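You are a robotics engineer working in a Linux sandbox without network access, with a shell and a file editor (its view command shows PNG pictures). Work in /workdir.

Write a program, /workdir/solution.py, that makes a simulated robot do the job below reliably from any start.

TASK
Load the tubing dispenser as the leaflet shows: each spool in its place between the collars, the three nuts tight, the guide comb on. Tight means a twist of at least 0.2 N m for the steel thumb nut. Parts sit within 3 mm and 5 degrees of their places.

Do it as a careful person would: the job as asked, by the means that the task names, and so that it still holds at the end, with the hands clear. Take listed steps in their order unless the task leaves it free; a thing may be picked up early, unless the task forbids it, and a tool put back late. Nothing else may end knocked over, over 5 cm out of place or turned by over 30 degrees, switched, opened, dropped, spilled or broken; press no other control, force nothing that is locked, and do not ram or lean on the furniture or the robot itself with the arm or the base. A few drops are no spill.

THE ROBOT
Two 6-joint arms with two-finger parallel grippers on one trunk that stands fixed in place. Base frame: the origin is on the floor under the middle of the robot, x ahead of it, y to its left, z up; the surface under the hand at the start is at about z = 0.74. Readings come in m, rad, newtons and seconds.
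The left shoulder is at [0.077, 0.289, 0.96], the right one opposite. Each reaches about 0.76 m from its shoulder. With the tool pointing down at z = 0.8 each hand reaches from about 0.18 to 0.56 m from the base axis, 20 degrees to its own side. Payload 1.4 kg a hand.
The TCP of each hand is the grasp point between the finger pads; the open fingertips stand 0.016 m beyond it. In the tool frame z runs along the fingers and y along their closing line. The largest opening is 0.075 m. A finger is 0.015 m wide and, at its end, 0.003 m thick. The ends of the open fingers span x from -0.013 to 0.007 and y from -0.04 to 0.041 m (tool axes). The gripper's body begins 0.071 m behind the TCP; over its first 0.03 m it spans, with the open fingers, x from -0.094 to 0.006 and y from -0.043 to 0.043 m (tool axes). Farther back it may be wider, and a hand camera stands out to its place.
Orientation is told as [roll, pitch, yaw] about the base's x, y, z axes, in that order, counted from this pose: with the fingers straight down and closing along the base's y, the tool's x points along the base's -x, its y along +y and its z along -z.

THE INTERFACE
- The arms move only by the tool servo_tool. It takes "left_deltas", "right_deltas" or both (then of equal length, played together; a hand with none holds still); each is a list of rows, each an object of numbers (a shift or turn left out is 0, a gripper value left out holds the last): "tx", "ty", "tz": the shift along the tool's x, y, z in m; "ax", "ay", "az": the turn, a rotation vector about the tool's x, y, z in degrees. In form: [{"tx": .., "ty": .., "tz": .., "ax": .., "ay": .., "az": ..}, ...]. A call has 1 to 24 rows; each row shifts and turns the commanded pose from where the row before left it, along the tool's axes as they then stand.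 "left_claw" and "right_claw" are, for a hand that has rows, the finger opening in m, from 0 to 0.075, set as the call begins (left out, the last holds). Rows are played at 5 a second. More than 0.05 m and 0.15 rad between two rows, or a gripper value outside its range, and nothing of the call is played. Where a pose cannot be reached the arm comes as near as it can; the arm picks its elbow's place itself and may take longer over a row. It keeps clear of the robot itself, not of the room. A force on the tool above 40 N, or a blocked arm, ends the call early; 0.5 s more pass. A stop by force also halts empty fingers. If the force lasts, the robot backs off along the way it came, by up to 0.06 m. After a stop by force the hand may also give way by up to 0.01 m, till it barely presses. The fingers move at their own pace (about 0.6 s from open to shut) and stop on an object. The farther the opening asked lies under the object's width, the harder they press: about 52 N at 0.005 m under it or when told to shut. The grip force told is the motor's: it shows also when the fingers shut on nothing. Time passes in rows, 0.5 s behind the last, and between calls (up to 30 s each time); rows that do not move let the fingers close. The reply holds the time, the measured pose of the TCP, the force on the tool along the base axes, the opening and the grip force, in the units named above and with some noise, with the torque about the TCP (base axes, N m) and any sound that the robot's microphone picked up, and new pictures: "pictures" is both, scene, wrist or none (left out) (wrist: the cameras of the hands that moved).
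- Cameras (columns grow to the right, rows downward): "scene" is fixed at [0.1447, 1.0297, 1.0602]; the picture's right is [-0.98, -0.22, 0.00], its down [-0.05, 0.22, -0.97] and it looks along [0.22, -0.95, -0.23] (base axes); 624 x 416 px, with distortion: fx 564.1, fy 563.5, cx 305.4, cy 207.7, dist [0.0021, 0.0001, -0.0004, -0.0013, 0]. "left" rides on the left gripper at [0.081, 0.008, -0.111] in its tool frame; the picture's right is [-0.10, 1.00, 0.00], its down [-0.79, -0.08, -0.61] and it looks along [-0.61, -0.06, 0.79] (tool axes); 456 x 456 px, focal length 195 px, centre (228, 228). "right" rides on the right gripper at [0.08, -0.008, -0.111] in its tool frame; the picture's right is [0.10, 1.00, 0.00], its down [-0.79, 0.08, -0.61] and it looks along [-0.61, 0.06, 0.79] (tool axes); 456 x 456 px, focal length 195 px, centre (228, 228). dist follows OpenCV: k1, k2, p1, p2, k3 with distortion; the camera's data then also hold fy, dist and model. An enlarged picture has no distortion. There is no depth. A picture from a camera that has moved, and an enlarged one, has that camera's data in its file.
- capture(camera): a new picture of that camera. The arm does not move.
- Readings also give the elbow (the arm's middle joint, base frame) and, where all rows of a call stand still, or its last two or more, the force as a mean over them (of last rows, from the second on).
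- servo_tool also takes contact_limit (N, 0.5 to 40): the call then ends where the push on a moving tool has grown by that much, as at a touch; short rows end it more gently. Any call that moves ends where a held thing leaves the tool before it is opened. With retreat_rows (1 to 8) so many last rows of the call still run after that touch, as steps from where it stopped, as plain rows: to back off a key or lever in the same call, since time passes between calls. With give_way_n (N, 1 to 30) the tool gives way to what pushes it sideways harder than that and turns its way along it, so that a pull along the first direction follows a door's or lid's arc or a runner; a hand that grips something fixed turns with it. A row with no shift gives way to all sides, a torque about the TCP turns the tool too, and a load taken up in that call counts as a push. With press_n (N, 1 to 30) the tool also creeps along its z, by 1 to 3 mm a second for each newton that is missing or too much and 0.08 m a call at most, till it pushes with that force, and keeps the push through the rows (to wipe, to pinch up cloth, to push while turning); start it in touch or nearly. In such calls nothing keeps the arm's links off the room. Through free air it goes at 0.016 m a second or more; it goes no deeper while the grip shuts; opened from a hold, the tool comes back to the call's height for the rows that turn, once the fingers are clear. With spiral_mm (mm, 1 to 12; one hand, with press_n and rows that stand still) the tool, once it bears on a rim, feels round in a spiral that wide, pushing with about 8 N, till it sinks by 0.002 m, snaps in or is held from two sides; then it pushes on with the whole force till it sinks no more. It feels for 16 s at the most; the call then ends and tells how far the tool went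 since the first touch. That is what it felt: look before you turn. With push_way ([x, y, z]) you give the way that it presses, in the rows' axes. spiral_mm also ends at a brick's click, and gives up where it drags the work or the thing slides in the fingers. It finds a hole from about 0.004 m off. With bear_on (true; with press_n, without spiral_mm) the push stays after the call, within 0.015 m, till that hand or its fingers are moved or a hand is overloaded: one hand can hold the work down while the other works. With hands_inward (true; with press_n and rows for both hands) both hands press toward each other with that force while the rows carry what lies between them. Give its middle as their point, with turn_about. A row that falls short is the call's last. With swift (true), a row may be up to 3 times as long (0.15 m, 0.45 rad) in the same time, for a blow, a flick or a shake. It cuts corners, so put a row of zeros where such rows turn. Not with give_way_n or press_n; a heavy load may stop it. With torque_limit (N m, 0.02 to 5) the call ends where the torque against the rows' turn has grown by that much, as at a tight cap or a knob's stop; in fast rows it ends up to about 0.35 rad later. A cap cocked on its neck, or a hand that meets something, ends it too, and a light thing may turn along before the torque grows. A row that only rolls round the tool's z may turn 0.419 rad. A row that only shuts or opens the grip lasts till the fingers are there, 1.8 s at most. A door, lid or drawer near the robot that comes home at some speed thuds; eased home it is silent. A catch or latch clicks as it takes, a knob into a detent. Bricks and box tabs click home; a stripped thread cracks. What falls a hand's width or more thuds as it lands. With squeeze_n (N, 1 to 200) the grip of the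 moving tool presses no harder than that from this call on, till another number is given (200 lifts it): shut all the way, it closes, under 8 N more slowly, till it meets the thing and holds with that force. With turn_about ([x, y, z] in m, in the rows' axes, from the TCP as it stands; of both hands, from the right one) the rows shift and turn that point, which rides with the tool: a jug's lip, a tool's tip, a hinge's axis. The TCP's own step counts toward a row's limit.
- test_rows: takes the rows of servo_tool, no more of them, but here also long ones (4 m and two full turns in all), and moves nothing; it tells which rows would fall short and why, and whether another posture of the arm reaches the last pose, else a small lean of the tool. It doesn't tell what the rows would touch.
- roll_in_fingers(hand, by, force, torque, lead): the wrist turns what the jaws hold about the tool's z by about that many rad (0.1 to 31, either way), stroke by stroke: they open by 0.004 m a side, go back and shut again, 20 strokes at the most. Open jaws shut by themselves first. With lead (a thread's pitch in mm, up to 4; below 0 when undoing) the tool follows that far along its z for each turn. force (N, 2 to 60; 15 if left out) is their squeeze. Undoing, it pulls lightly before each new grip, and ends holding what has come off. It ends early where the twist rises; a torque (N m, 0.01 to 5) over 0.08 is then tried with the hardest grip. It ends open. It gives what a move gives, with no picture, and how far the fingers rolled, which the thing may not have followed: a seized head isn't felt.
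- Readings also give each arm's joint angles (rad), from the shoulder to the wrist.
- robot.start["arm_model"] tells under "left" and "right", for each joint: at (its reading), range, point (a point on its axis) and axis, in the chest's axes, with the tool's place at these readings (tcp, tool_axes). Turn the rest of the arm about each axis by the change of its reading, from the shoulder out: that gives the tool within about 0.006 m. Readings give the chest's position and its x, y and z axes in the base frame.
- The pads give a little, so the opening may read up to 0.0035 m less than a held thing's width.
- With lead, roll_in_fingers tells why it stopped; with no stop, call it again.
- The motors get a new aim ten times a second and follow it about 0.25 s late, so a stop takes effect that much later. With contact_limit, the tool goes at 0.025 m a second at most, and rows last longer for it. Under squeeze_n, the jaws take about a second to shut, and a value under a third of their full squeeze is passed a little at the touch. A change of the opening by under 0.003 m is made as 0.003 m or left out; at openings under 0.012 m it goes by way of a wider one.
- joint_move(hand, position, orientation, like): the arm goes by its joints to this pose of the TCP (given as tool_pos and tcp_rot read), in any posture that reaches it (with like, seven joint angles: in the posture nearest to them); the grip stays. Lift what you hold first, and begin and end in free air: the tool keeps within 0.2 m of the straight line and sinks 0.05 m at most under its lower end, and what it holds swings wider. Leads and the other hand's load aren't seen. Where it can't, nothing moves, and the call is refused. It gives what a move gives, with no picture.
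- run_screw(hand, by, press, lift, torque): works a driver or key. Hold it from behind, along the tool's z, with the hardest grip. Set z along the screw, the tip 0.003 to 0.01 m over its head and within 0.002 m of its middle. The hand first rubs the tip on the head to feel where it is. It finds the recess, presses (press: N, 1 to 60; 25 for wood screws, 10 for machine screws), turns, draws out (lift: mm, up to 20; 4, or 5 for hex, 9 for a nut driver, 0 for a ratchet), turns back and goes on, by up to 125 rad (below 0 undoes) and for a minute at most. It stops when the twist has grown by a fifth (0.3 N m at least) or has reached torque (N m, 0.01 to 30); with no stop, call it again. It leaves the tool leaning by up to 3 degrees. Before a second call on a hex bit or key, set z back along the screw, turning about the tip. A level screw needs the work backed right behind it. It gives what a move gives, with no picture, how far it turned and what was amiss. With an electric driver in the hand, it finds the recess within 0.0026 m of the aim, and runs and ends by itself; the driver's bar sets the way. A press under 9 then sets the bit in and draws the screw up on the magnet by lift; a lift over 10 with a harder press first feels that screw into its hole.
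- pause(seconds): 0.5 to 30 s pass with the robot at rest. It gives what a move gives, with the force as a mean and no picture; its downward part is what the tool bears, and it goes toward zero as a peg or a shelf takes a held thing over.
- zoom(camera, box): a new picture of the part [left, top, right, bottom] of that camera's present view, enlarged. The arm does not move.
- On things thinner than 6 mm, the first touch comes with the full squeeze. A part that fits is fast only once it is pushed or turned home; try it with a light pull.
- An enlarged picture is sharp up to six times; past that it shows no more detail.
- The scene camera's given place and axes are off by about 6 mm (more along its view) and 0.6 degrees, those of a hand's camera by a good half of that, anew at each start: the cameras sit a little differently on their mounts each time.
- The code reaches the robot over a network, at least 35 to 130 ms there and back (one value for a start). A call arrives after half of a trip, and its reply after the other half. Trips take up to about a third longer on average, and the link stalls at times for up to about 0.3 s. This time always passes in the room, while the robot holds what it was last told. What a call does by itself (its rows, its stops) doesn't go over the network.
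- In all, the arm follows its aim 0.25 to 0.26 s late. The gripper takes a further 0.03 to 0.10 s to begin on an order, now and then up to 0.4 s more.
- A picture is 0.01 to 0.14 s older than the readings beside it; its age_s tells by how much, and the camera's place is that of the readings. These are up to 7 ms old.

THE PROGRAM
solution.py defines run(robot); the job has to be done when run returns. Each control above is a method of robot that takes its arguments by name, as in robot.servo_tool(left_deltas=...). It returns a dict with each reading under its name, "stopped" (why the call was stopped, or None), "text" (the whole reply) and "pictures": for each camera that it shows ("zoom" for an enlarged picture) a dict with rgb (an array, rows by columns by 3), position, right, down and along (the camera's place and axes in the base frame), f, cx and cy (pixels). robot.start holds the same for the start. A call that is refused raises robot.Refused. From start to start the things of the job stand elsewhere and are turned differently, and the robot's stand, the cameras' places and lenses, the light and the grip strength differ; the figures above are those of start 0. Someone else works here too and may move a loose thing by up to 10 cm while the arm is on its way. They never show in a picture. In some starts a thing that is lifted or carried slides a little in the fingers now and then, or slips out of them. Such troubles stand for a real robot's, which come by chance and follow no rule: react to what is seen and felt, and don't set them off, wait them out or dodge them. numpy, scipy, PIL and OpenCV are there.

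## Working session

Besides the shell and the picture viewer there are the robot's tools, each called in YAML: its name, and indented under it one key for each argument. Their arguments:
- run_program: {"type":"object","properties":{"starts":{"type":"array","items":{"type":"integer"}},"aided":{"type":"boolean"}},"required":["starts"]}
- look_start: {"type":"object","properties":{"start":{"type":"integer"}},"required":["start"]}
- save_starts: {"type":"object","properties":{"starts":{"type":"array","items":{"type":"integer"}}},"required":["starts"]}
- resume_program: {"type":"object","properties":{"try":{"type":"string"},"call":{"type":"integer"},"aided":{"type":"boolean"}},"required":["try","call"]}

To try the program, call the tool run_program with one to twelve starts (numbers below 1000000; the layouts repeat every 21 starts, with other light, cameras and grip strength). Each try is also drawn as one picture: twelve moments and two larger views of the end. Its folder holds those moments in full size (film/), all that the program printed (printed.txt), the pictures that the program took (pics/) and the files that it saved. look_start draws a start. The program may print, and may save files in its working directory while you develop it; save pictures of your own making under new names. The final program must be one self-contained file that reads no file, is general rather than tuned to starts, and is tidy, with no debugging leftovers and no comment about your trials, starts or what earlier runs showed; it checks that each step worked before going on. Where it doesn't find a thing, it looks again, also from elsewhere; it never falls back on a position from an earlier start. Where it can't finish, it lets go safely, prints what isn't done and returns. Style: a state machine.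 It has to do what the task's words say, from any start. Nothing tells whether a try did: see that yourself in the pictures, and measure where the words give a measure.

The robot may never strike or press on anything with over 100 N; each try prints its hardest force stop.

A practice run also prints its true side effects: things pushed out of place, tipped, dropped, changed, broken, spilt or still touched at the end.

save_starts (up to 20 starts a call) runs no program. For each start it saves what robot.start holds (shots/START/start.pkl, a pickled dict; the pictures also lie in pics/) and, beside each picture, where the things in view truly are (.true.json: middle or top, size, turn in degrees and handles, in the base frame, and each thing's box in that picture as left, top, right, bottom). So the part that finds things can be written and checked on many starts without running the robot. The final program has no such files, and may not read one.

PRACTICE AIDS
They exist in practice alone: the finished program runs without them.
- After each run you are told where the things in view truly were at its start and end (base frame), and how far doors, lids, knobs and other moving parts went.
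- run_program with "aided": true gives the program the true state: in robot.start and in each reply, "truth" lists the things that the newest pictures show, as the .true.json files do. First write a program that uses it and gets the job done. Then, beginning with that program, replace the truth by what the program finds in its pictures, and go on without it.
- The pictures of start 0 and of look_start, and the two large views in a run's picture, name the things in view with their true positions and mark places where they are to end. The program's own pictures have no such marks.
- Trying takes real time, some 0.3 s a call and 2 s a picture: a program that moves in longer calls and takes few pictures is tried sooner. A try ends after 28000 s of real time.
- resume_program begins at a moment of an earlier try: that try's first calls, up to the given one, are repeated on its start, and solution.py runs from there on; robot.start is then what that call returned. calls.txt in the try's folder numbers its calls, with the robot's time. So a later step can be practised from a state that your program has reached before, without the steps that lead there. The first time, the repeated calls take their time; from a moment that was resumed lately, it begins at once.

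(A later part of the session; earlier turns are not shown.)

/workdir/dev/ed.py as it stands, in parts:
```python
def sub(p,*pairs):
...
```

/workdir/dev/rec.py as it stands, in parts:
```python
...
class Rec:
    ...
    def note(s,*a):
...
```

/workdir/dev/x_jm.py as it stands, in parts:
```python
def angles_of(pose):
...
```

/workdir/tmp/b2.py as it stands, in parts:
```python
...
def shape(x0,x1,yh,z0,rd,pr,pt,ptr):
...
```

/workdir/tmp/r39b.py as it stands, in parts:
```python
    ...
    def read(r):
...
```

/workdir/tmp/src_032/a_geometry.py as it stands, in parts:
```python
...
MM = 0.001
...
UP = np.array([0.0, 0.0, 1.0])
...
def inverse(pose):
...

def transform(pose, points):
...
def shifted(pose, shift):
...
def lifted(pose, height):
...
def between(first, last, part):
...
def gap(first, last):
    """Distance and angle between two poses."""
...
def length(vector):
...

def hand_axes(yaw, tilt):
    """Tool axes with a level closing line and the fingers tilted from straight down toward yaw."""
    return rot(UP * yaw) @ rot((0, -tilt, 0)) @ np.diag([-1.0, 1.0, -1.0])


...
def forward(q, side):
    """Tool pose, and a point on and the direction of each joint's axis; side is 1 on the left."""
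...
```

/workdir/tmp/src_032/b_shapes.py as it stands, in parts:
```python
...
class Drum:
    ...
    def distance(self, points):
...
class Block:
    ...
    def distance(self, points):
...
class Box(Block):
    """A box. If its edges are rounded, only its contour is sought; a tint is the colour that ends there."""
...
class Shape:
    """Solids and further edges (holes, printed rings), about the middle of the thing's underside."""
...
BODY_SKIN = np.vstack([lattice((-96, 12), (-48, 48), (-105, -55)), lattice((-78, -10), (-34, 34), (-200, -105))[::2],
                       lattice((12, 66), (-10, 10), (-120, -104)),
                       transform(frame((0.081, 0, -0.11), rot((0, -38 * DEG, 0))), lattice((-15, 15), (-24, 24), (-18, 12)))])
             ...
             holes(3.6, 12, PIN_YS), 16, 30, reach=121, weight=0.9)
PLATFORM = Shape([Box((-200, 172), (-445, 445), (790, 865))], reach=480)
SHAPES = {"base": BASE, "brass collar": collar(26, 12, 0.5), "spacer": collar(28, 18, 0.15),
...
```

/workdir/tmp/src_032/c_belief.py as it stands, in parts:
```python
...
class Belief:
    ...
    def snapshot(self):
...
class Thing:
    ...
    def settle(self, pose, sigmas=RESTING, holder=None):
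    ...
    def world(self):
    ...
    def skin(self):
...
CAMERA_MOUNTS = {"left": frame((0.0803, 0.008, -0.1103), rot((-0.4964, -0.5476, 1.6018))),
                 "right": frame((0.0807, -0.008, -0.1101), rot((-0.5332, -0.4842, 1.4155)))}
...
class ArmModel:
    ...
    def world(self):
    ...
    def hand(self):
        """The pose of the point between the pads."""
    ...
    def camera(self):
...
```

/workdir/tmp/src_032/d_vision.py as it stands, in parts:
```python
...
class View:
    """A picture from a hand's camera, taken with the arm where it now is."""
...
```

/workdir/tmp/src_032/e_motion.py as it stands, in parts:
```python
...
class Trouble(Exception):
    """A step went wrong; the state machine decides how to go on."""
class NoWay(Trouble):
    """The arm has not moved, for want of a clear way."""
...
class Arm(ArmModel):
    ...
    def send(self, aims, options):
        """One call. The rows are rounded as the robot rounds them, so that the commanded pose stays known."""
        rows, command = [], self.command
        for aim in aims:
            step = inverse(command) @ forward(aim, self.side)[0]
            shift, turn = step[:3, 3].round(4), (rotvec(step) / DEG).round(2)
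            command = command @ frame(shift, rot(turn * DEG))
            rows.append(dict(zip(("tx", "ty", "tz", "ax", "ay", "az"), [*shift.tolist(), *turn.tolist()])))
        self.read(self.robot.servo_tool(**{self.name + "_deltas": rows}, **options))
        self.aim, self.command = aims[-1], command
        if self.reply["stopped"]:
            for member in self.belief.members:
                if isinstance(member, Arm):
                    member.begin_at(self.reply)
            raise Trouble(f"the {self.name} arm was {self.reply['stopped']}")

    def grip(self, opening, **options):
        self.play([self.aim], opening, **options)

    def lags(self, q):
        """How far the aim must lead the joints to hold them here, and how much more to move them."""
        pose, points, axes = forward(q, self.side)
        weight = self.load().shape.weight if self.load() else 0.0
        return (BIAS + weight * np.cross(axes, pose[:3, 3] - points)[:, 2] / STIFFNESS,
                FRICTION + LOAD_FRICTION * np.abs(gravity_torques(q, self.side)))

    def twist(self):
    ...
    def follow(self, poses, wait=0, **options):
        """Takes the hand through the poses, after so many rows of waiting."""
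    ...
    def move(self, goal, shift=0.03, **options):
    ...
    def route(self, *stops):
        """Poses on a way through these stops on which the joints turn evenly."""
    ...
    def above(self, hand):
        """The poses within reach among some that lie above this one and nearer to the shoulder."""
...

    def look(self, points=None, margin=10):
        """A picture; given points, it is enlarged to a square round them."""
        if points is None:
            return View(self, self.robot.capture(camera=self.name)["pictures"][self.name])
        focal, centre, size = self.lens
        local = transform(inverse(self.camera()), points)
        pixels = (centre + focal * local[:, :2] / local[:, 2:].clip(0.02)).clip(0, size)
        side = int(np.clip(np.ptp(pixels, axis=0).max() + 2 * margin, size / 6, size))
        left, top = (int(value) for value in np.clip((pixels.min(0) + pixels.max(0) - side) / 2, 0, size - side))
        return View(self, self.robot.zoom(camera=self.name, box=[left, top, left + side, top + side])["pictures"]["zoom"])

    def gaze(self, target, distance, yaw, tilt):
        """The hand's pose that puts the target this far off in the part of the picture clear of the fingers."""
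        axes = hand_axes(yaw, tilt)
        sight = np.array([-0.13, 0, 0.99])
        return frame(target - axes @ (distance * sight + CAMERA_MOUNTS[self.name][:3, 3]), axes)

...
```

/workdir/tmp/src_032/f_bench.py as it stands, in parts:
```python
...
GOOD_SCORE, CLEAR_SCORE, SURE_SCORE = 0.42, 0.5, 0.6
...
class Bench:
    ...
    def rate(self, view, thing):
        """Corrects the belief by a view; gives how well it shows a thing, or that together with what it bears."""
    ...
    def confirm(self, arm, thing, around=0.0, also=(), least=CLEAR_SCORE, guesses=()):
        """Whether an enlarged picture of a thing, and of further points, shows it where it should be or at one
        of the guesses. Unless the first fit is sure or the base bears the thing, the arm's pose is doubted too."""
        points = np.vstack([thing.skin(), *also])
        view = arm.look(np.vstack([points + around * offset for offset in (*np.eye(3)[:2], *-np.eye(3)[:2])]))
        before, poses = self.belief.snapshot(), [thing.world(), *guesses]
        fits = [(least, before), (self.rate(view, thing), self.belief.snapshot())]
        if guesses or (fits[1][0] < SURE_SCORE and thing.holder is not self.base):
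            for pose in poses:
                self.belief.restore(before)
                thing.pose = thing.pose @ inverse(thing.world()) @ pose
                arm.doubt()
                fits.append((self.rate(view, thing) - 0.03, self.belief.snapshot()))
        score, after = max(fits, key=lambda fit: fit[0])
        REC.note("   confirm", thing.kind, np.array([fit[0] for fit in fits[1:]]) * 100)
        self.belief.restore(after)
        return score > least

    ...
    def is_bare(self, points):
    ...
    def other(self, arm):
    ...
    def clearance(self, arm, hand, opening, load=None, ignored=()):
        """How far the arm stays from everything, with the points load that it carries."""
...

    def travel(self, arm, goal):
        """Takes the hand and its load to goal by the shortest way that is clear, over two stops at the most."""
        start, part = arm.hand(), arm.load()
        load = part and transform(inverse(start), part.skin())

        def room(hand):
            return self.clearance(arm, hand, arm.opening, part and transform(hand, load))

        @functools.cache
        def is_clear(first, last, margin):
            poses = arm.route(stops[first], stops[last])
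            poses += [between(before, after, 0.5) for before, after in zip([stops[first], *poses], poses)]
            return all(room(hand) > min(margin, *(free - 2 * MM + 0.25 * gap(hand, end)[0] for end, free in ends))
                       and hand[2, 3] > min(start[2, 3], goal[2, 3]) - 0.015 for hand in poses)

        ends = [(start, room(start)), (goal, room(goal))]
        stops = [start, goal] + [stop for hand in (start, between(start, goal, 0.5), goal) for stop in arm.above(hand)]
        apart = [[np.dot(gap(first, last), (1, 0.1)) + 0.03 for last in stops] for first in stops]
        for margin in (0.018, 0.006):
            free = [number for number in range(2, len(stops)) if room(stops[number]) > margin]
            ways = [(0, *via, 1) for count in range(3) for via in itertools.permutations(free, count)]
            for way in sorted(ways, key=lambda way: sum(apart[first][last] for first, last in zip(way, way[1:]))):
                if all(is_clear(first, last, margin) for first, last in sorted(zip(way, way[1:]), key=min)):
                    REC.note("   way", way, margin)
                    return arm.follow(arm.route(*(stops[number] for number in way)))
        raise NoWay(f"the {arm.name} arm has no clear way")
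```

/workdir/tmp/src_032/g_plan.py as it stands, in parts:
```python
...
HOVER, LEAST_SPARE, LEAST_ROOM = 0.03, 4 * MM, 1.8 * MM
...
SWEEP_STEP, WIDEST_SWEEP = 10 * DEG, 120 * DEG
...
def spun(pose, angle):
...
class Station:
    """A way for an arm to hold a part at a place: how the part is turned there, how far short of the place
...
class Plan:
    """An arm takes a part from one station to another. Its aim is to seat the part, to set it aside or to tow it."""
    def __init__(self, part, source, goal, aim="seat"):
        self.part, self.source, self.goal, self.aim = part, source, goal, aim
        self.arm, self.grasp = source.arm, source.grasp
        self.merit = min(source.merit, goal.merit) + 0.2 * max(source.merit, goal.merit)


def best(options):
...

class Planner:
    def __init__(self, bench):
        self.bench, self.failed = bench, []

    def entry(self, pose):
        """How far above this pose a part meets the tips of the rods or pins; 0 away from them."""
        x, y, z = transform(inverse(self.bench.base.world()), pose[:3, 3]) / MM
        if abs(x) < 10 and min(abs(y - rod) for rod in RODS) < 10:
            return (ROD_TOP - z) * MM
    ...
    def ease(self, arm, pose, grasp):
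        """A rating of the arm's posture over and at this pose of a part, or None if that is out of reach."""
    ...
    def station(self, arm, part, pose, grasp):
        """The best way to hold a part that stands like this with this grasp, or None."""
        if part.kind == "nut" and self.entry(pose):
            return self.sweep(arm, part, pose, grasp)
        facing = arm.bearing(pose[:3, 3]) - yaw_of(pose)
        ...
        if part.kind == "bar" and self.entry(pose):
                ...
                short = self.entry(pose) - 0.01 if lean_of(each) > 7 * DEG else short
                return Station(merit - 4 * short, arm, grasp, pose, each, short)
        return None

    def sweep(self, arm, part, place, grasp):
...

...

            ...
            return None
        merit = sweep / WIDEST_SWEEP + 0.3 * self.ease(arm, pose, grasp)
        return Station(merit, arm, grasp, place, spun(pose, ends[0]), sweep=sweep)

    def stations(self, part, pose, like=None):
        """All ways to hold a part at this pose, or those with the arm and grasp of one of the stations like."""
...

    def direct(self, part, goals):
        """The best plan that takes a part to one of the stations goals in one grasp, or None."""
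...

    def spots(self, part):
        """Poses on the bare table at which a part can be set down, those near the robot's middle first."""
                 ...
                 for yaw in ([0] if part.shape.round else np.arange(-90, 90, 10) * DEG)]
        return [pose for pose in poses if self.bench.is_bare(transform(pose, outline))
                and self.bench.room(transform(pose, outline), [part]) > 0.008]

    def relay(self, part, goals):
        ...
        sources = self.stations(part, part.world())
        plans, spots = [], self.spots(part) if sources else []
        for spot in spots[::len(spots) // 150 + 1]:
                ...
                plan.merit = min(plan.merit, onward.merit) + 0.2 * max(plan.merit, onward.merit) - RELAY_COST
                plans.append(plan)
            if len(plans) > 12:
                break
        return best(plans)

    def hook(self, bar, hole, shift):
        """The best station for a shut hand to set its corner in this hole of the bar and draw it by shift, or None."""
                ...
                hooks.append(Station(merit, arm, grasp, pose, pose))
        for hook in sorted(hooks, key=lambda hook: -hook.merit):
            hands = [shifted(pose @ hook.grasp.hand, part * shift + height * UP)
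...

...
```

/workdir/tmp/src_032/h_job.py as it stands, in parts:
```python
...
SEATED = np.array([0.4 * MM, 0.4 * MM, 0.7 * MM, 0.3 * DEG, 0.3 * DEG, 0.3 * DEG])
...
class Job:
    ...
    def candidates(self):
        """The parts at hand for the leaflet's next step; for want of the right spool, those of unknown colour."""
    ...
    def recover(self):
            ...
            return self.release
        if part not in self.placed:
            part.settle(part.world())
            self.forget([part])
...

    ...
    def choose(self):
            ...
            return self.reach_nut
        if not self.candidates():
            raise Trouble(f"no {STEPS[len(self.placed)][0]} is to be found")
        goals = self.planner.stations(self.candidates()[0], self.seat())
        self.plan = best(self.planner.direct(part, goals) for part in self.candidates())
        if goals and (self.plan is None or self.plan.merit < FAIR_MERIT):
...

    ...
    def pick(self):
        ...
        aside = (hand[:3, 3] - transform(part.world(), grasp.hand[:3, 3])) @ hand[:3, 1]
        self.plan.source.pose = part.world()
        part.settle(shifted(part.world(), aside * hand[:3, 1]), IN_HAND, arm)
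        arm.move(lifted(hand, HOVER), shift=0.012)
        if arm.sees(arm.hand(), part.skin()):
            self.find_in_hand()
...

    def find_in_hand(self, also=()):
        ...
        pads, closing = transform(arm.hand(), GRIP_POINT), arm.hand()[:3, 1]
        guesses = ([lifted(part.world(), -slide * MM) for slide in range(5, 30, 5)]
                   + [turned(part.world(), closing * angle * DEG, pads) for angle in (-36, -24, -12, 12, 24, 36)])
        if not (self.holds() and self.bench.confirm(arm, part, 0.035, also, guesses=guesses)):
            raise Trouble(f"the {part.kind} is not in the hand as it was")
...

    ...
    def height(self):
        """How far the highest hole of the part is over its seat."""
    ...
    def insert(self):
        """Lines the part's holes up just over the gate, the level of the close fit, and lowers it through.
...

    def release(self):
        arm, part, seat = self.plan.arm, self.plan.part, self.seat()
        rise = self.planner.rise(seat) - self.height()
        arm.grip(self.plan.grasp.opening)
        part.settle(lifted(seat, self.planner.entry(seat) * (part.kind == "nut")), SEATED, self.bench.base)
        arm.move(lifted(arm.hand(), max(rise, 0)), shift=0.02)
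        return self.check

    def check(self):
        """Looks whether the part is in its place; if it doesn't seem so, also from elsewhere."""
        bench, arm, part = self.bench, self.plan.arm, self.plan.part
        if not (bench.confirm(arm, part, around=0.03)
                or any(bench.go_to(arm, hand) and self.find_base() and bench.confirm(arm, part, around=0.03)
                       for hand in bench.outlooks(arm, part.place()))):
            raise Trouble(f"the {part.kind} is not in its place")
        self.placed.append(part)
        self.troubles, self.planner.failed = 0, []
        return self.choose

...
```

```bash
cd /workdir; cp -r src tmp/src_032b; cat dev/ed.py; cat > tmp/e1.py <<'E'
import sys; sys.path.insert(0,'dev')
from ed import sub
sub('src/a_geometry.py','''def hand_axes(yaw, tilt):''','''def angles_of(hand):
    """Roll, pitch and yaw of a hand, as the robot tells them."""
    turn = hand[:3, :3] @ hand_axes(0, 0)
    return np.array([np.arctan2(turn[2, 1], turn[2, 2]), -np.arcsin(turn[2, 0]), np.arctan2(turn[1, 0], turn[0, 0])])


def hand_axes(yaw, tilt):''')
sub('src/b_shapes.py','''PLATFORM = Shape([Box((-200, 172), (-445, 445), (790, 865))], reach=480)''',
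'''PLATFORM_FRONT = 172
PLATFORM = Shape([Box((-200, PLATFORM_FRONT), (-445, 445), (790, 865))], reach=480)''')
sub('src/e_motion.py','''            raise Trouble(f"the {self.name} arm was {self.reply['stopped']}")
''','''            raise Trouble(f"the {self.name} arm was {self.reply['stopped']}")
        if "out of reach" in self.reply["text"]:
            self.regain()

    def regain(self):
        """Commands the pose that the hand has, since a row that fell short leaves the commanded one unknown."""
        self.aim = self.q + self.lags(self.q)[0]
        self.command = forward(self.aim, self.side)[0]
        self.read(self.robot.joint_move(hand=self.name, position=self.command[:3, 3].tolist(),
                                        orientation=angles_of(self.command).tolist(), like=np.insert(self.aim, 2, 0).tolist()))
        REC.note("   PRINT regained", (self.aim - self.q) / MM)
''',
('''    def look(self, points=None, margin=10):''','''    def gaze('''),
'''    def look(self, points=None):
        """A picture; it is taken anew if the arm has crept on since its last reading."""
        picture = self.picture(points)
        if length(picture["position"] - (forward(self.q, self.side)[0] @ CAMERA_MOUNTS[self.name])[:3, 3]) > 2 * MM:
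            REC.note("   crept")
            self.read(self.robot.pause(seconds=0.8))
            picture = self.picture(points)
        return View(self, picture)

    def picture(self, points, margin=10):
        """What the hand's camera shows; given points, enlarged to a square round them."""
        if points is None:
            return self.robot.capture(camera=self.name)["pictures"][self.name]
        focal, centre, size = self.lens
        local = transform(inverse(self.camera()), points)
        pixels = (centre + focal * local[:, :2] / local[:, 2:].clip(0.02)).clip(0, size)
        side = int(np.clip(np.ptp(pixels, axis=0).max() + 2 * margin, size / 6, size))
        left, top = (int(value) for value in np.clip((pixels.min(0) + pixels.max(0) - side) / 2, 0, size - side))
        return self.robot.zoom(camera=self.name, box=[left, top, left + side, top + side])["pictures"]["zoom"]

''')
sub('src/f_bench.py',
'''of the guesses. Unless the first fit is sure or the base bears the thing, the arm's pose is doubted too."""''',
'''of the guesses. Unless the first fit is sure, the arm's pose is doubted too, and found anew by the base
        if that bears the thing."""''',
'''        if guesses or (fits[1][0] < SURE_SCORE and thing.holder is not self.base):''',
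'''        if guesses or fits[1][0] < SURE_SCORE:''',
'''                fits.append((self.rate(view, thing) - 0.03, self.belief.snapshot()))
''','''                if thing.holder is not self.base or self.rate(view, self.base) > GOOD_SCORE:
                    fits.append((self.rate(view, thing) - 0.03, self.belief.snapshot()))
''')
s=open('src/f_bench.py').read(); i=s.index('    def travel(self, arm, goal):')
s=s[:i]+'''    def way(self, arm, start, goal, opening, part=None, hold=None):
        """The stops of the shortest clear way of a hand, two at the most between its ends, or None.
        It may carry a part; hold is its pose in the frame of that. Straight over an end, the room there will do."""
        load = part and transform(inverse(hold), part.shape.skin)

        def room(hand):
            return self.clearance(arm, hand, opening, part and transform(hand, load), [part])

        def needed(hand, end, free):
            rise = np.clip(hand[2, 3] - end[2, 3], 0, 0.06)
            return free - 2 * MM + 0.25 * gap(hand, lifted(end, rise))[0]

        @functools.cache
        def is_clear(first, last, margin):
            poses = arm.route(stops[first], stops[last])
            poses += [between(before, after, 0.5) for before, after in zip([stops[first], *poses], poses)]
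            return all(hand[2, 3] > min(start[2, 3], goal[2, 3]) - 0.015
                       and room(hand) > min(margin, *(needed(hand, end, free) for end, free in ends)) for hand in poses)

        ends = [(start, room(start)), (goal, room(goal))]
        stops = [start, goal] + [stop for hand in (start, between(start, goal, 0.5), goal) for stop in arm.above(hand)]
        apart = [[np.dot(gap(first, last), (1, 0.1)) + 0.03 for last in stops] for first in stops]
        for margin in (0.018, 0.006):
            free = [number for number in range(2, len(stops)) if room(stops[number]) > margin]
            ways = [(0, *via, 1) for count in range(3) for via in itertools.permutations(free, count)]
            for way in sorted(ways, key=lambda way: sum(apart[first][last] for first, last in zip(way, way[1:]))):
                if all(is_clear(first, last, margin) for first, last in sorted(zip(way, way[1:]), key=min)):
                    REC.note("   way", way, margin)
                    return [stops[number] for number in way]
        return None

    def travel(self, arm, goal):
        """Takes the hand and its load to goal."""
        start, part = arm.hand(), arm.load()
        stops = self.way(arm, start, goal, arm.opening, part, part and inverse(part.world()) @ start)
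        if stops is None:
            raise NoWay(f"the {arm.name} arm has no clear way")
        arm.follow(arm.route(*stops))
        if gap(arm.hand(), goal)[0] > 0.025:
            raise Trouble(f"the {arm.name} arm has not come to the end of its way")

'''
open('src/f_bench.py','w').write(s)
sub('src/g_plan.py',
'''        self.arm, self.grasp = source.arm, source.grasp
''','''        self.arm, self.grasp, self.released = source.arm, source.grasp, False
''',
'''class Planner:''','''def ranked(options):
    return sorted(options, key=lambda option: -option.merit)


class Planner:''',
'''                return Station(merit - 4 * short, arm, grasp, pose, each, short)''',
'''                squeeze = max(0.012 - self.bench.platform.distance(transform(each @ grasp.hand, BODY_SKIN)), 0)
                return Station(merit - 4 * short - 30 * squeeze, arm, grasp, pose, each, short)''',
'''        merit = sweep / WIDEST_SWEEP + 0.3 * self.ease(arm, pose, grasp)''',
'''        merit = sweep / WIDEST_SWEEP + 0.3 * min(self.ease(arm, spun(pose, angle), grasp) for angle in (0, *ends))''',
('''    def direct(self, part, goals):''','''    def spots('''),
'''    def has_way(self, plan):
        """Whether the part can be carried from the one station to the other."""
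        start, goal = (lifted(station.pose @ plan.grasp.hand, self.rise(station.pose)) for station in (plan.source, plan.goal))
        return self.bench.way(plan.arm, start, goal, plan.grasp.width, plan.part, plan.grasp.hand) is not None

    def direct(self, parts, goals):
        """The best plan that takes one of the parts to one of the stations goals in one grasp, or None."""
        plans = [Plan(part, source, goal) for part in parts for goal in goals
                 for source in self.stations(part, part.world(), [goal])]
        return next(filter(self.has_way, ranked(plans)[:12]), None)

''',
'''        return [pose for pose in poses if self.bench.is_bare(transform(pose, outline))
                and self.bench.room(transform(pose, outline), [part]) > 0.008]''',
'''        return [pose for pose in poses for points in [transform(pose, outline)] if self.bench.is_bare(points)
                and points[:, 0].min() > PLATFORM_FRONT * MM + 0.012 and self.bench.room(points, [part]) > 0.008]''',
'''        plans, spots = [], self.spots(part) if sources else []''','''        onwards, spots = {}, self.spots(part) if sources else []''',
'''                plans.append(plan)
            if len(plans) > 12:
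                break
        return best(plans)''','''                onwards[plan] = onward
            if len(onwards) > 16:
                break
        return next((plan for plan in ranked(onwards) if self.has_way(plan) and self.has_way(onwards[plan])), None)''',
'''sorted(hooks, key=lambda hook: -hook.merit)''','''ranked(hooks)''')
sub('src/h_job.py',
'''        if part not in self.placed:
            part.settle(part.world())''','''        if part.known and part not in self.placed:
            part.settle(part.world())''',
'''        if not self.candidates():
            raise Trouble(f"no''','''        if not self.candidates() and self.plan and self.plan.released and self.plan.part not in self.placed:
            return self.check
        if not self.candidates():
            raise Trouble(f"no''',
'''best(self.planner.direct(part, goals) for part in self.candidates())''','''self.planner.direct(self.candidates(), goals)''',
'''        self.plan.source.pose = part.world()
''','''        off_platform = np.array([1.5 * max(PLATFORM_FRONT * MM + 0.01 - part.skin()[:, 0].min(), 0), 0, 0])
        self.plan.source.pose = shifted(part.world(), off_platform)
''',
'''        arm.move(lifted(hand, HOVER), shift=0.012)
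        if arm.sees''','''        arm.move(shifted(hand, HOVER * UP + off_platform), shift=0.012)
        if arm.sees''',
'''        guesses = ([lifted(part.world(), -slide * MM) for slide in range(5, 30, 5)]
''','''        guesses = ([lifted(part.world(), -slide * MM) for slide in range(5, 30, 5)]
                   + [shifted(part.world(), slide * MM * np.cross(closing, UP)) for slide in (-5, 5)]
''',
('''    def release(self):''','''        if not (bench.confirm(arm, part, around=0.03)'''),
'''    def release(self):
        arm, part = self.plan.arm, self.plan.part
        rise = self.planner.rise(self.seat()) - self.height()
        arm.grip(self.plan.grasp.opening)
        self.plan.released = True
        self.assume_seated()
        arm.move(lifted(arm.hand(), max(rise, 0)), shift=0.02)
        return self.check

    def assume_seated(self):
        part, seat = self.plan.part, self.seat()
        part.settle(lifted(seat, self.planner.entry(seat) * (part.kind == "nut")), SEATED, self.bench.base)

    def check(self):
        """Looks whether the part is in its place; if it doesn't seem so, also from elsewhere."""
        bench, arm, part = self.bench, self.plan.arm, self.plan.part
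        self.assume_seated()
''')
E
python3 tmp/e1.py; dev/build.sh dev/rec.py dev/x.py; cat tmp/s2.py
```

```text
def sub(p,*pairs):
    p='/workdir/src/'+p; s=open(p).read()
    for a,b in zip(pairs[::2],pairs[1::2]):
        if isinstance(a,tuple):
            i=s.index(a[0]); j=s.index(a[1],i) if a[1] else len(s); s=s[:i]+b+s[j:]
        else:
            assert s.count(a)==1,(a,s.count(a)); s=s.replace(a,b)
    open(p,'w').write(s)
1954 solution.py
import sys; sys.path.insert(0,'/workdir/dev')
from lib import *
def show(p): return p and '%s %s tilt %.0f along %.0f merits %.2f %.2f short %.0f'%(p.aim,p.arm.name,(180-lean_of(p.grasp.hand)/DEG)*np.sign(p.grasp.hand[0,2] if p.part.kind!='bar' else 1),transform(p.grasp.hand,GRIP_POINT)[1]*1000,p.source.merit,p.goal.merit,p.goal.short*1000)
for d in sys.argv[1:]:
    C=pickle.load(open('/workdir/runs/'+d+'/chk.pkl','rb')); job=load_chk('/workdir/runs/'+d,min(C)); P=job.planner; P.failed=[]; b=job.bench; b.bare[:]=True
    t=time.process_time(); out=[]
    log,_=load_log('/workdir/runs/'+d); T=[x for x in log[0][2]['truth'] if 'spool' in x['name']]
    for p in b.parts:
        if p.kind=='spool': p.colour=min(T,key=lambda x:length(np.array(x['centre'])[:2]-p.place()[:2]))['name'].split()[0]
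    print(d,'base',b.base.place()[:2],'%.0f'%(yaw_of(b.base.pose)/DEG),[(p.kind,p.place()[:2].round(2).tolist(),round(yaw_of(p.pose)/DEG)) for p in b.parts if p.kind in('bar','comb')],'missing',[p.kind for p in b.missing()])
    for i in range(len(STEPS)):
        c=job.candidates()
        if not c:
            part=next(p for p in b.parts if p.kind==STEPS[i][0] and p not in job.placed and (not p.known or p.colour not in [s[1] for s in STEPS[i:]] or p.kind!='spool')) if True else None
        else:
            goals=P.stations(c[0],job.seat()); p=best(P.direct(x,goals) for x in c); part=p.part if p else c[0]
            if p is None or p.merit<FAIR_MERIT:
                p=best([p,P.relay(part,goals)]) or (part.kind=='bar' and goals and P.tow(part)) or None
            if p is None or p.aim!='seat' or p.merit<0.45 or part.kind in('bar','comb'): print('    ',i+1,part.kind,len(goals),show(p))
        part.settle(job.seat(),SEATED,b.base); job.placed.append(part)
    print('    %.0f s'%(time.process_time()-t),flush=True)Traceback (most recent call last):
  File "/workdir/tmp/e1.py", line 3, in <module>
    sub('src/a_geometry.py','''def hand_axes(yaw, tilt):''','''def angles_of(hand):
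    ~~~^^^^^^^^^^^^^^^^^^^^^^^^^^^^^^^^^^^^^^^^^^^^^^^^^^^^^^^^^^^^^^^^^^^^^^^^^^^^
        """Roll, pitch and yaw of a hand, as the robot tells them."""
        ^^^^^^^^^^^^^^^^^^^^^^^^^^^^^^^^^^^^^^^^^^^^^^^^^^^^^^^^^^^^^
    ...<3 lines>...
    
    
    def hand_axes(yaw, tilt):''')
    ^^^^^^^^^^^^^^^^^^^^^^^^^^^^^
  File "/workdir/dev/ed.py", line 2, in sub
    p='/workdir/src/'+p; s=open(p).read()
                           ~~~~^^^
FileNotFoundError: [Errno 2] No such file or directory: '/workdir/src/src/a_geometry.py'
```

```bash
cd /workdir; sed -i "s#sub('src/#sub('#" tmp/e1.py; python3 tmp/e1.py && python3 - <<'E'
import sys; sys.path.insert(0,'dev')
from ed import sub
sub('h_job.py','''self.plan.part
        self.assume_seated()
        if not (bench''','''self.plan.part
        if not (bench''','''not in self.placed:
            return self.check''','''not in self.placed:
            self.assume_seated()
            return self.check''')
E
dev/build.sh dev/rec.py dev/x.py
sed -i 's/p=best(P.direct(x,goals) for x in c)/p=P.direct(c,goals)/; s/^from lib import \*/from replay import *\nimport lib; lib.REC=Fake(None,0,0,True)/' tmp/s2.py
sed -i 's/b=job.bench; b.bare/b=job.bench; cv2.setNumThreads(1); b.bare/' tmp/s2.py
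export OMP_NUM_THREADS=1 OPENBLAS_NUM_THREADS=1
(python3 tmp/s2.py 032_start0 032_start15 032_start18 > tmp/o1.txt 2>&1 & python3 tmp/s2.py 032_start7 032_start9 032_start10 > tmp/o2.txt 2>&1; wait); cat tmp/o1.txt tmp/o2.txt | cut -c1-170
```

```text
2018 solution.py
032_start0 base [0.38 0.08] 1 [('bar', [0.27, 0.12], 6), ('comb', [0.19, 0.1], 2)] missing []
     16 bar 77 seat right tilt 24 along 0 merits 0.82 0.78 short 0
     20 comb 4 aside right tilt -10 along 0 merits 0.39 0.62 short 0
    68 s
032_start15 base [0.39 0.11] -1 [('bar', [0.26, 0.06], -9), ('comb', [0.19, 0.01], 4)] missing []
     16 bar 72 seat right tilt 32 along 0 merits 0.85 0.76 short 0
     20 comb 12 aside right tilt -10 along 0 merits 0.42 0.77 short 0
    68 s
032_start18 base [0.55 0.03] -0 [('bar', [0.44, 0.0], -5), ('comb', [0.36, 0.07], 2)] missing []
     16 bar 59 seat right tilt 48 along -30 merits 0.45 0.39 short 0
     20 comb 8 seat left tilt 40 along 0 merits 0.64 0.70 short 0
    50 s
032_start7 base [ 0.39 -0.05] -1 [('bar', [0.27, -0.07], -10), ('comb', [0.2, 0.01], 0)] missing []
     16 bar 77 seat left tilt 24 along 0 merits 0.79 0.77 short 0
     20 comb 6 aside right tilt -10 along 0 merits 0.43 0.71 short 0
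    65 s
032_start9 base [0.54 0.13] 1 [('bar', [0.42, 0.12], -5), ('comb', [0.34, 0.08], 10)] missing []
     13 white collar 13 aside right tilt 25 along 0 merits 0.99 0.99 short 0
     16 bar 52 seat left tilt 40 along 0 merits 0.51 0.51 short 0
     17 nut 12 aside right tilt 30 along 0 merits 0.95 0.97 short 0
     20 comb 8 aside left tilt 25 along 0 merits 0.75 0.96 short 0
    82 s
032_start10 base [0.44 0.03] 1 [('bar', [0.32, -0.02], 11), ('comb', [0.23, 0.08], -5)] missing []
     5 spool 21 aside left tilt 10 along 0 merits 0.43 0.91 short 0
     16 bar 77 seat left tilt 24 along 0 merits 0.84 0.72 short 0
     20 comb 8 aside left tilt -10 along 0 merits 0.64 0.70 short 0
    106 s
```

run_program:
  starts: [0,15,18,39,21,36,28,31]
  aided: true

```text
start 0: the program ran to its end; ended at 1498 s after 667 calls; force stops 0; side effects: none; picture: runs/034_start0/film.png
truly, at the start (base frame, m): brass foot collar middle [0.287, -0.171, 0.75], turned -86.0 degrees; brass foot collar middle [0.291, -0.232, 0.75], turned -86.0 degrees; brass foot collar middle [0.295, -0.294, 0.75], turned -86.0 degrees; black tubing spool middle [0.357, 0.417, 0.762], turned -23.0 degrees; red tubing spool middle [0.265, 0.333, 0.762], turned 177.0 degrees; blue tubing spool middle [0.445, 0.413, 0.762], turned 17.0 degrees; black spacer middle [0.349, -0.166, 0.753], turned -86.0 degrees; black spacer middle [0.353, -0.228, 0.753], turned -86.0 degrees; black spacer middle [0.357, -0.29, 0.753], turned -86.0 degrees; yellow tubing spool middle [0.441, 0.325, 0.762], turned -103.0 degrees; green tubing spool middle [0.269, 0.421, 0.762], turned -63.0 degrees; orange tubing spool middle [0.353, 0.329, 0.762], turned -143.0 degrees; white brake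 collar middle [0.41, -0.162, 0.75], turned -86.0 degrees; white brake collar middle [0.415, -0.224, 0.75], turned -86.0 degrees; white brake collar middle [0.419, -0.286, 0.75], turned -86.0 degrees; top bar middle [0.276, 0.112, 0.746], turned 95.0 degrees
truly, at the end (base frame, m): brass foot collar middle [0.389, 0.159, 0.758], turned -45.0 degrees; black tubing spool middle [0.388, 0.158, 0.782], turned -68.0 degrees; red tubing spool middle [0.389, 0.07, 0.782], turned 82.0 degrees; blue tubing spool middle [0.39, -0.018, 0.782], turned -44.0 degrees; black spacer middle [0.389, 0.158, 0.809], turned -49.0 degrees; black spacer middle [0.39, 0.071, 0.809], turned -52.0 degrees; black spacer middle [0.39, -0.018, 0.809], turned -47.0 degrees; yellow tubing spool middle [0.39, 0.158, 0.836], turned -130.0 degrees; green tubing spool middle [0.39, 0.071, 0.836], turned -169.0 degrees; orange tubing spool middle [0.39, -0.018, 0.836], turned 166.0 degrees; white brake collar middle [0.39, 0.158, 0.86], turned -56.0 degrees; white brake collar middle [0.39, 0.07, 0.86], turned -54.0 degrees; white brake collar middle [0.39, -0.018, 0.86], turned -48.0 degrees; top bar middle [0.389, 0.07, 0.873], turned 90.0 degrees; tube guide comb middle [0.339, 0.07, 0.767], turned -90.0 degrees; steel thumb nut middle [0.389, 0.158, 0.887], turned -6.0 degrees
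Step 18: the right arm was stopped in row 5 (right hand): the held thing left the tool; the commanded pose is now the measured one.
The dispenser is loaded.
placed 20 tight 3 calls 667 real 1927 s

start 15: the program ran to its end; ended at 1445 s after 643 calls; force stops 0; side effects: none; picture: runs/034_start15/film.png
truly, at the start (base frame, m): brass foot collar middle [0.342, -0.181, 0.75], turned -73.0 degrees; brass foot collar middle [0.36, -0.24, 0.75], turned -73.0 degrees; brass foot collar middle [0.378, -0.299, 0.75], turned -73.0 degrees; black tubing spool middle [0.332, 0.462, 0.762], turned -9.0 degrees; red tubing spool middle [0.262, 0.359, 0.762], turned -169.0 degrees; blue tubing spool middle [0.418, 0.478, 0.762], turned 31.0 degrees; black spacer middle [0.401, -0.163, 0.753], turned -73.0 degrees; black spacer middle [0.419, -0.222, 0.753], turned -73.0 degrees; black spacer middle [0.437, -0.281, 0.753], turned -73.0 degrees; yellow tubing spool middle [0.435, 0.391, 0.762], turned -89.0 degrees; green tubing spool middle [0.245, 0.445, 0.762], turned -49.0 degrees; orange tubing spool middle [0.348, 0.375, 0.762], turned -129.0 degrees; white brake collar middle [0.46, -0.145, 0.75], turned -73.0 degrees; white brake collar middle [0.479, -0.204, 0.75], turned -73.0 degrees; white brake collar middle [0.497, -0.263, 0.75], turned -73.0 degrees; top bar middle [0.263, 0.073, 0.746], turned 82.0 degrees
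truly, at the end (base frame, m): brass foot collar middle [0.39, 0.208, 0.758], turned -20.0 degrees; brass foot collar middle [0.39, 0.12, 0.758], turned -32.0 degrees; black tubing spool middle [0.39, 0.208, 0.782], turned -55.0 degrees; red tubing spool middle [0.39, 0.12, 0.782], turned 97.0 degrees; blue tubing spool middle [0.389, 0.032, 0.782], turned -34.0 degrees; black spacer middle [0.39, 0.207, 0.809], turned -36.0 degrees; black spacer middle [0.39, 0.12, 0.809], turned -33.0 degrees; black spacer middle [0.39, 0.032, 0.809], turned -28.0 degrees; yellow tubing spool middle [0.39, 0.208, 0.836], turned -118.0 degrees; green tubing spool middle [0.39, 0.119, 0.836], turned -144.0 degrees; orange tubing spool middle [0.39, 0.032, 0.836], turned 178.0 degrees; white brake collar middle [0.389, 0.208, 0.86], turned -41.0 degrees; white brake collar middle [0.39, 0.12, 0.86], turned -33.0 degrees; white brake collar middle [0.39, 0.032, 0.86], turned -30.0 degrees; top bar middle [0.389, 0.119, 0.873], turned 90.0 degrees; tube guide comb middle [0.34, 0.119, 0.767], turned 90.0 degrees
The dispenser is loaded.
placed 20 tight 3 calls 643 real 1813 s

start 18: the program ran to its end; ended at 1560 s after 741 calls; force stops 0; side effects: none; picture: runs/034_start18/film.png
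truly, at the start (base frame, m): brass foot collar middle [0.393, -0.199, 0.75], turned -96.0 degrees; brass foot collar middle [0.386, -0.26, 0.75], turned -96.0 degrees; brass foot collar middle [0.379, -0.322, 0.75], turned -96.0 degrees; black tubing spool middle [0.528, 0.399, 0.762], turned -41.0 degrees; red tubing spool middle [0.415, 0.348, 0.762], turned 159.0 degrees; blue tubing spool middle [0.611, 0.368, 0.762], turned -1.0 degrees; black spacer middle [0.454, -0.206, 0.753], turned -96.0 degrees; black spacer middle [0.448, -0.267, 0.753], turned -96.0 degrees; black spacer middle [0.441, -0.329, 0.753], turned -96.0 degrees; yellow tubing spool middle [0.58, 0.285, 0.762], turned -121.0 degrees; green tubing spool middle [0.446, 0.43, 0.762], turned -81.0 degrees; orange tubing spool middle [0.497, 0.316, 0.762], turned -161.0 degrees; white brake collar middle [0.516, -0.212, 0.75], turned -96.0 degrees; white brake collar middle [0.509, -0.274, 0.75], turned -96.0 degrees; white brake collar middle [0.502, -0.336, 0.75], turned -96.0 degrees; top bar middle [0.431, -0.002, 0.746], turned -95.0 degrees
truly, at the end (base frame, m): brass foot collar middle [0.54, -0.068, 0.758], turned -88.0 degrees; brass foot collar middle [0.54, 0.02, 0.758], turned -71.0 degrees; brass foot collar middle [0.541, 0.108, 0.758], turned -53.0 degrees; black tubing spool middle [0.54, 0.107, 0.782], turned -74.0 degrees; red tubing spool middle [0.54, 0.02, 0.782], turned 122.0 degrees; blue tubing spool middle [0.54, -0.068, 0.782], turned -35.0 degrees; black spacer middle [0.54, -0.068, 0.809], turned -85.0 degrees; black spacer middle [0.54, 0.02, 0.809], turned -70.0 degrees; black spacer middle [0.54, 0.108, 0.809], turned -51.0 degrees; yellow tubing spool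 middle [0.54, 0.108, 0.836], turned -141.0 degrees; green tubing spool middle [0.54, 0.02, 0.836], turned -141.0 degrees; orange tubing spool middle [0.54, -0.068, 0.836], turned 158.0 degrees; white brake collar middle [0.54, -0.068, 0.86], turned -86.0 degrees; white brake collar middle [0.54, 0.02, 0.86], turned -68.0 degrees; white brake collar middle [0.54, 0.108, 0.86], turned -52.0 degrees; top bar middle [0.54, 0.021, 0.873], turned -90.0 degrees
Step 1: the right hand does not get to its goal.
Step 16: the base is not where it was.
Step 16: the right arm has not come to the end of its way.
The dispenser is loaded.
placed 20 tight 3 calls 741 real 2084 s

start 39: the program ran to its end; ended at 1340 s after 617 calls; force stops 0; side effects: none; picture: runs/034_start39/film.png
truly, at the start (base frame, m): brass foot collar middle [0.393, -0.199, 0.75], turned -96.0 degrees; brass foot collar middle [0.386, -0.261, 0.75], turned -96.0 degrees; brass foot collar middle [0.379, -0.322, 0.75], turned -96.0 degrees; black tubing spool middle [0.529, 0.399, 0.762], turned -41.0 degrees; red tubing spool middle [0.415, 0.347, 0.762], turned 159.0 degrees; blue tubing spool middle [0.611, 0.368, 0.762], turned -1.0 degrees; black spacer middle [0.454, -0.206, 0.753], turned -96.0 degrees; black spacer middle [0.448, -0.267, 0.753], turned -96.0 degrees; black spacer middle [0.441, -0.329, 0.753], turned -96.0 degrees; yellow tubing spool middle [0.58, 0.285, 0.762], turned -121.0 degrees; green tubing spool middle [0.446, 0.43, 0.762], turned -81.0 degrees; orange tubing spool middle [0.497, 0.316, 0.762], turned -161.0 degrees; white brake collar middle [0.516, -0.212, 0.75], turned -96.0 degrees; white brake collar middle [0.509, -0.274, 0.75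], turned -96.0 degrees; white brake collar middle [0.502, -0.336, 0.75], turned -96.0 degrees; top bar middle [0.431, -0.002, 0.746], turned -95.0 degrees
truly, at the end (base frame, m): brass foot collar middle [0.54, -0.068, 0.758], turned -87.0 degrees; brass foot collar middle [0.54, 0.02, 0.758], turned -79.0 degrees; brass foot collar middle [0.54, 0.108, 0.758], turned -53.0 degrees; black tubing spool middle [0.54, 0.108, 0.782], turned -77.0 degrees; red tubing spool middle [0.54, 0.02, 0.782], turned 113.0 degrees; blue tubing spool middle [0.54, -0.068, 0.782], turned -32.0 degrees; black spacer middle [0.54, -0.068, 0.809], turned -85.0 degrees; black spacer middle [0.54, 0.02, 0.809], turned -69.0 degrees; black spacer middle [0.54, 0.108, 0.809], turned -53.0 degrees; yellow tubing spool middle [0.54, 0.107, 0.836], turned -141.0 degrees; green tubing spool middle [0.54, 0.019, 0.836], turned -129.0 degrees; orange tubing spool middle [0.54, -0.068, 0.836], turned 160.0 degrees; white brake collar middle [0.54, -0.068, 0.86], turned -86.0 degrees; white brake collar middle [0.54, 0.02, 0.86], turned -67.0 degrees; white brake collar middle [0.54, 0.108, 0.86], turned -53.0 degrees; top bar middle [0.539, 0.019, 0.873], turned -90.0 degrees
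The dispenser is loaded.
placed 20 tight 3 calls 617 real 1769 s

start 21: the program ran to its end; ended at 1519 s after 671 calls; force stops 0; side effects: none; picture: runs/034_start21/film.png
truly, at the start (base frame, m): brass foot collar middle [0.287, -0.171, 0.75], turned -86.0 degrees; brass foot collar middle [0.291, -0.232, 0.75], turned -86.0 degrees; brass foot collar middle [0.295, -0.294, 0.75], turned -86.0 degrees; black tubing spool middle [0.357, 0.417, 0.762], turned -23.0 degrees; red tubing spool middle [0.265, 0.333, 0.762], turned 177.0 degrees; blue tubing spool middle [0.445, 0.413, 0.762], turned 17.0 degrees; black spacer middle [0.349, -0.166, 0.753], turned -86.0 degrees; black spacer middle [0.353, -0.228, 0.753], turned -86.0 degrees; black spacer middle [0.357, -0.29, 0.753], turned -86.0 degrees; yellow tubing spool middle [0.441, 0.325, 0.762], turned -103.0 degrees; green tubing spool middle [0.269, 0.421, 0.762], turned -63.0 degrees; orange tubing spool middle [0.353, 0.329, 0.762], turned -143.0 degrees; white brake collar middle [0.41, -0.162, 0.75], turned -86.0 degrees; white brake collar middle [0.415, -0.224, 0.75], turned -86.0 degrees; white brake collar middle [0.419, -0.286, 0.75], turned -86.0 degrees; top bar middle [0.276, 0.112, 0.746], turned 95.0 degrees
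truly, at the end (base frame, m): black tubing spool middle [0.389, 0.158, 0.782], turned -69.0 degrees; red tubing spool middle [0.39, 0.07, 0.782], turned 81.0 degrees; blue tubing spool middle [0.389, -0.018, 0.782], turned -41.0 degrees; black spacer middle [0.389, 0.158, 0.809], turned -49.0 degrees; black spacer middle [0.389, 0.07, 0.809], turned -53.0 degrees; black spacer middle [0.39, -0.018, 0.809], turned -48.0 degrees; yellow tubing spool middle [0.389, 0.158, 0.836], turned -131.0 degrees; green tubing spool middle [0.39, 0.07, 0.836], turned -171.0 degrees; orange tubing spool middle [0.39, -0.018, 0.836], turned 164.0 degrees; white brake collar middle [0.389, 0.158, 0.86], turned -55.0 degrees; white brake collar middle [0.39, 0.071, 0.86], turned -50.0 degrees; white brake collar middle [0.39, -0.018, 0.86], turned -48.0 degrees; top bar middle [0.389, 0.069, 0.873], turned 90.0 degrees; tube guide comb middle [0.339, 0.07, 0.767], turned -90.0 degrees; steel thumb nut middle [0.389, 0.158, 0.887], turned -4.0 degrees; steel thumb nut middle [0.39, 0.07, 0.887], turned 17.0 degrees
Step 20: the left arm was stopped in row 19 (left hand): the held thing left the tool; the commanded pose is now the measured one.
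The dispenser is loaded.
placed 20 tight 3 calls 671 real 1924 s

start 36: the program ran to its end; ended at 1542 s after 673 calls; force stops 0; side effects: none; picture: runs/034_start36/film.png
truly, at the start (base frame, m): brass foot collar middle [0.342, -0.181, 0.75], turned -73.0 degrees; brass foot collar middle [0.36, -0.24, 0.75], turned -73.0 degrees; brass foot collar middle [0.378, -0.299, 0.75], turned -73.0 degrees; black tubing spool middle [0.332, 0.462, 0.762], turned -9.0 degrees; red tubing spool middle [0.262, 0.359, 0.762], turned -169.0 degrees; blue tubing spool middle [0.418, 0.478, 0.762], turned 31.0 degrees; black spacer middle [0.401, -0.163, 0.753], turned -73.0 degrees; black spacer middle [0.419, -0.222, 0.753], turned -73.0 degrees; black spacer middle [0.437, -0.281, 0.753], turned -73.0 degrees; yellow tubing spool middle [0.435, 0.391, 0.762], turned -89.0 degrees; green tubing spool middle [0.245, 0.445, 0.762], turned -49.0 degrees; orange tubing spool middle [0.348, 0.375, 0.762], turned -129.0 degrees; white brake collar middle [0.46, -0.145, 0.75], turned -73.0 degrees; white brake collar middle [0.479, -0.204, 0.75], turned -73.0 degrees; white brake collar middle [0.497, -0.263, 0.75], turned -73.0 degrees; top bar middle [0.263, 0.073, 0.746], turned 82.0 degrees
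truly, at the end (base frame, m): brass foot collar middle [0.39, 0.12, 0.758], turned -32.0 degrees; brass foot collar middle [0.39, 0.032, 0.758], turned -24.0 degrees; black tubing spool middle [0.39, 0.208, 0.782], turned -55.0 degrees; red tubing spool middle [0.39, 0.119, 0.782], turned 96.0 degrees; blue tubing spool middle [0.389, 0.032, 0.782], turned -34.0 degrees; black spacer middle [0.39, 0.208, 0.809], turned -36.0 degrees; black spacer middle [0.39, 0.12, 0.809], turned -33.0 degrees; black spacer middle [0.389, 0.032, 0.809], turned -30.0 degrees; yellow tubing spool middle [0.39, 0.208, 0.836], turned -119.0 degrees; green tubing spool middle [0.39, 0.119, 0.836], turned -156.0 degrees; orange tubing spool middle [0.389, 0.032, 0.836], turned 177.0 degrees; white brake collar middle [0.39, 0.208, 0.86], turned -41.0 degrees; white brake collar middle [0.39, 0.12, 0.86], turned -33.0 degrees; white brake collar middle [0.39, 0.032, 0.86], turned -31.0 degrees; top bar middle [0.389, 0.12, 0.873], turned 90.0 degrees; tube guide comb middle [0.34, 0.12, 0.767], turned 90.0 degrees
Step 20: the right arm was stopped in row 21 (right hand): the held thing left the tool; the commanded pose is now the measured one.
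Step 20: the left arm was stopped in row 23 (left hand): the held thing left the tool; the commanded pose is now the measured one.
Step 20: the left arm was stopped in row 19 (left hand): the held thing left the tool; the commanded pose is now the measured one.
The dispenser is loaded.
placed 20 tight 3 calls 673 real 1925 s

start 28: the program ran to its end; ended at 1456 s after 646 calls; force stops 0; side effects: none; picture: runs/034_start28/film.png
truly, at the start (base frame, m): brass foot collar middle [0.377, -0.26, 0.75], turned -89.0 degrees; brass foot collar middle [0.379, -0.322, 0.75], turned -89.0 degrees; brass foot collar middle [0.38, -0.383, 0.75], turned -89.0 degrees; black tubing spool middle [0.369, 0.319, 0.762], turned -18.0 degrees; red tubing spool middle [0.284, 0.228, 0.762], turned -178.0 degrees; blue tubing spool middle [0.457, 0.322, 0.762], turned 22.0 degrees; black spacer middle [0.439, -0.258, 0.753], turned -89.0 degrees; black spacer middle [0.441, -0.32, 0.753], turned -89.0 degrees; black spacer middle [0.442, -0.382, 0.753], turned -89.0 degrees; yellow tubing spool middle [0.46, 0.234, 0.762], turned -98.0 degrees; green tubing spool middle [0.281, 0.316, 0.762], turned -58.0 degrees; orange tubing spool middle [0.372, 0.231, 0.762], turned -138.0 degrees; white brake collar middle [0.501, -0.257, 0.75], turned -89.0 degrees; white brake collar middle [0.503, -0.319, 0.75], turned -89.0 degrees; white brake collar middle [0.504, -0.381, 0.75], turned -89.0 degrees; top bar middle [0.274, -0.056, 0.746], turned -99.0 degrees
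truly, at the end (base frame, m): brass foot collar middle [0.389, -0.03, 0.758], turned -54.0 degrees; brass foot collar middle [0.39, 0.058, 0.758], turned -34.0 degrees; black tubing spool middle [0.39, 0.058, 0.782], turned -57.0 degrees; red tubing spool middle [0.389, -0.03, 0.782], turned 151.0 degrees; blue tubing spool middle [0.389, -0.119, 0.782], turned -31.0 degrees; black spacer middle [0.39, -0.119, 0.809], turned -76.0 degrees; black spacer middle [0.39, -0.03, 0.809], turned -54.0 degrees; black spacer middle [0.391, 0.058, 0.809], turned -37.0 degrees; yellow tubing spool middle [0.39, 0.057, 0.836], turned -125.0 degrees; green tubing spool middle [0.39, -0.031, 0.836], turned -152.0 degrees; orange tubing spool middle [0.39, -0.118, 0.836], turned -176.0 degrees; white brake collar middle [0.39, -0.118, 0.86], turned -65.0 degrees; white brake collar middle [0.39, -0.03, 0.86], turned -56.0 degrees; white brake collar middle [0.391, 0.058, 0.86], turned -40.0 degrees; top bar middle [0.389, -0.03, 0.873], turned -90.0 degrees; tube guide comb middle [0.34, -0.03, 0.767], turned 90.0 degrees
Step 20: the left arm was stopped in row 23 (left hand): the held thing left the tool; the commanded pose is now the measured one.
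The dispenser is loaded.
placed 20 tight 3 calls 646 real 1866 s

start 31: the program ran to its end; ended at 495 s after 338 calls; force stops 0; side effects: none; picture: runs/034_start31/film.png
truly, at the start (base frame, m): brass foot collar middle [0.465, -0.223, 0.75], turned -111.0 degrees; brass foot collar middle [0.442, -0.28, 0.75], turned -111.0 degrees; brass foot collar middle [0.419, -0.338, 0.75], turned -111.0 degrees; black tubing spool middle [0.366, 0.383, 0.762], turned -20.0 degrees; red tubing spool middle [0.278, 0.295, 0.762], turned -180.0 degrees; blue tubing spool middle [0.454, 0.383, 0.762], turned 20.0 degrees; black spacer middle [0.522, -0.245, 0.753], turned -111.0 degrees; black spacer middle [0.5, -0.303, 0.753], turned -111.0 degrees; black spacer middle [0.477, -0.361, 0.753], turned -111.0 degrees; yellow tubing spool middle [0.454, 0.295, 0.762], turned -100.0 degrees; green tubing spool middle [0.278, 0.383, 0.762], turned -60.0 degrees; orange tubing spool middle [0.366, 0.295, 0.762], turned -140.0 degrees; white brake collar middle [0.58, -0.268, 0.75], turned -111.0 degrees; white brake collar middle [0.557, -0.326, 0.75], turned -111.0 degrees; white brake collar middle [0.535, -0.383, 0.75], turned -111.0 degrees; top bar middle [0.319, -0.029, 0.746], turned 101.0 degrees
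truly, at the end (base frame, m): brass foot collar middle [0.44, 0.02, 0.758], turned -73.0 degrees; brass foot collar middle [0.44, -0.068, 0.758], turned -80.0 degrees; black tubing spool middle [0.44, 0.108, 0.782], turned -64.0 degrees; red tubing spool middle [0.278, 0.295, 0.762], turned -180.0 degrees; blue tubing spool middle [0.454, 0.383, 0.762], turned 20.0 degrees; black spacer middle [0.522, -0.245, 0.753], turned -111.0 degrees; black spacer middle [0.5, -0.303, 0.753], turned -111.0 degrees; black spacer middle [0.477, -0.361, 0.753], turned -111.0 degrees; yellow tubing spool middle [0.454, 0.295, 0.762], turned -100.0 degrees; green tubing spool middle [0.278, 0.383, 0.762], turned -60.0 degrees; orange tubing spool middle [0.366, 0.295, 0.762], turned -140.0 degrees; white brake collar middle [0.58, -0.268, 0.75], turned -111.0 degrees; white brake collar middle [0.557, -0.326, 0.75], turned -111.0 degrees; white brake collar middle [0.535, -0.383, 0.75], turned -111.0 degrees; top bar middle [0.319, -0.029, 0.746], turned 101.0 degrees; tube guide comb middle [0.239, 0.07, 0.755], turned -95.0 degrees
Step 5: the spool or its place is out of reach.
Step 5: the spool or its place is out of reach.
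Step 5: no spool is to be found.
Step 5: the spool or its place is out of reach.
Step 5: no spool is to be found.
Step 5: the spool or its place is out of reach.
Not done. Not in place: red spool, blue spool, spacer, spacer, spacer, yellow spool, green spool, orange spool, white collar, white collar, white collar, bar, nut, nut, nut, comb. Nuts not tight: 3.
placed 4 tight 0 calls 338 real 593 s
```

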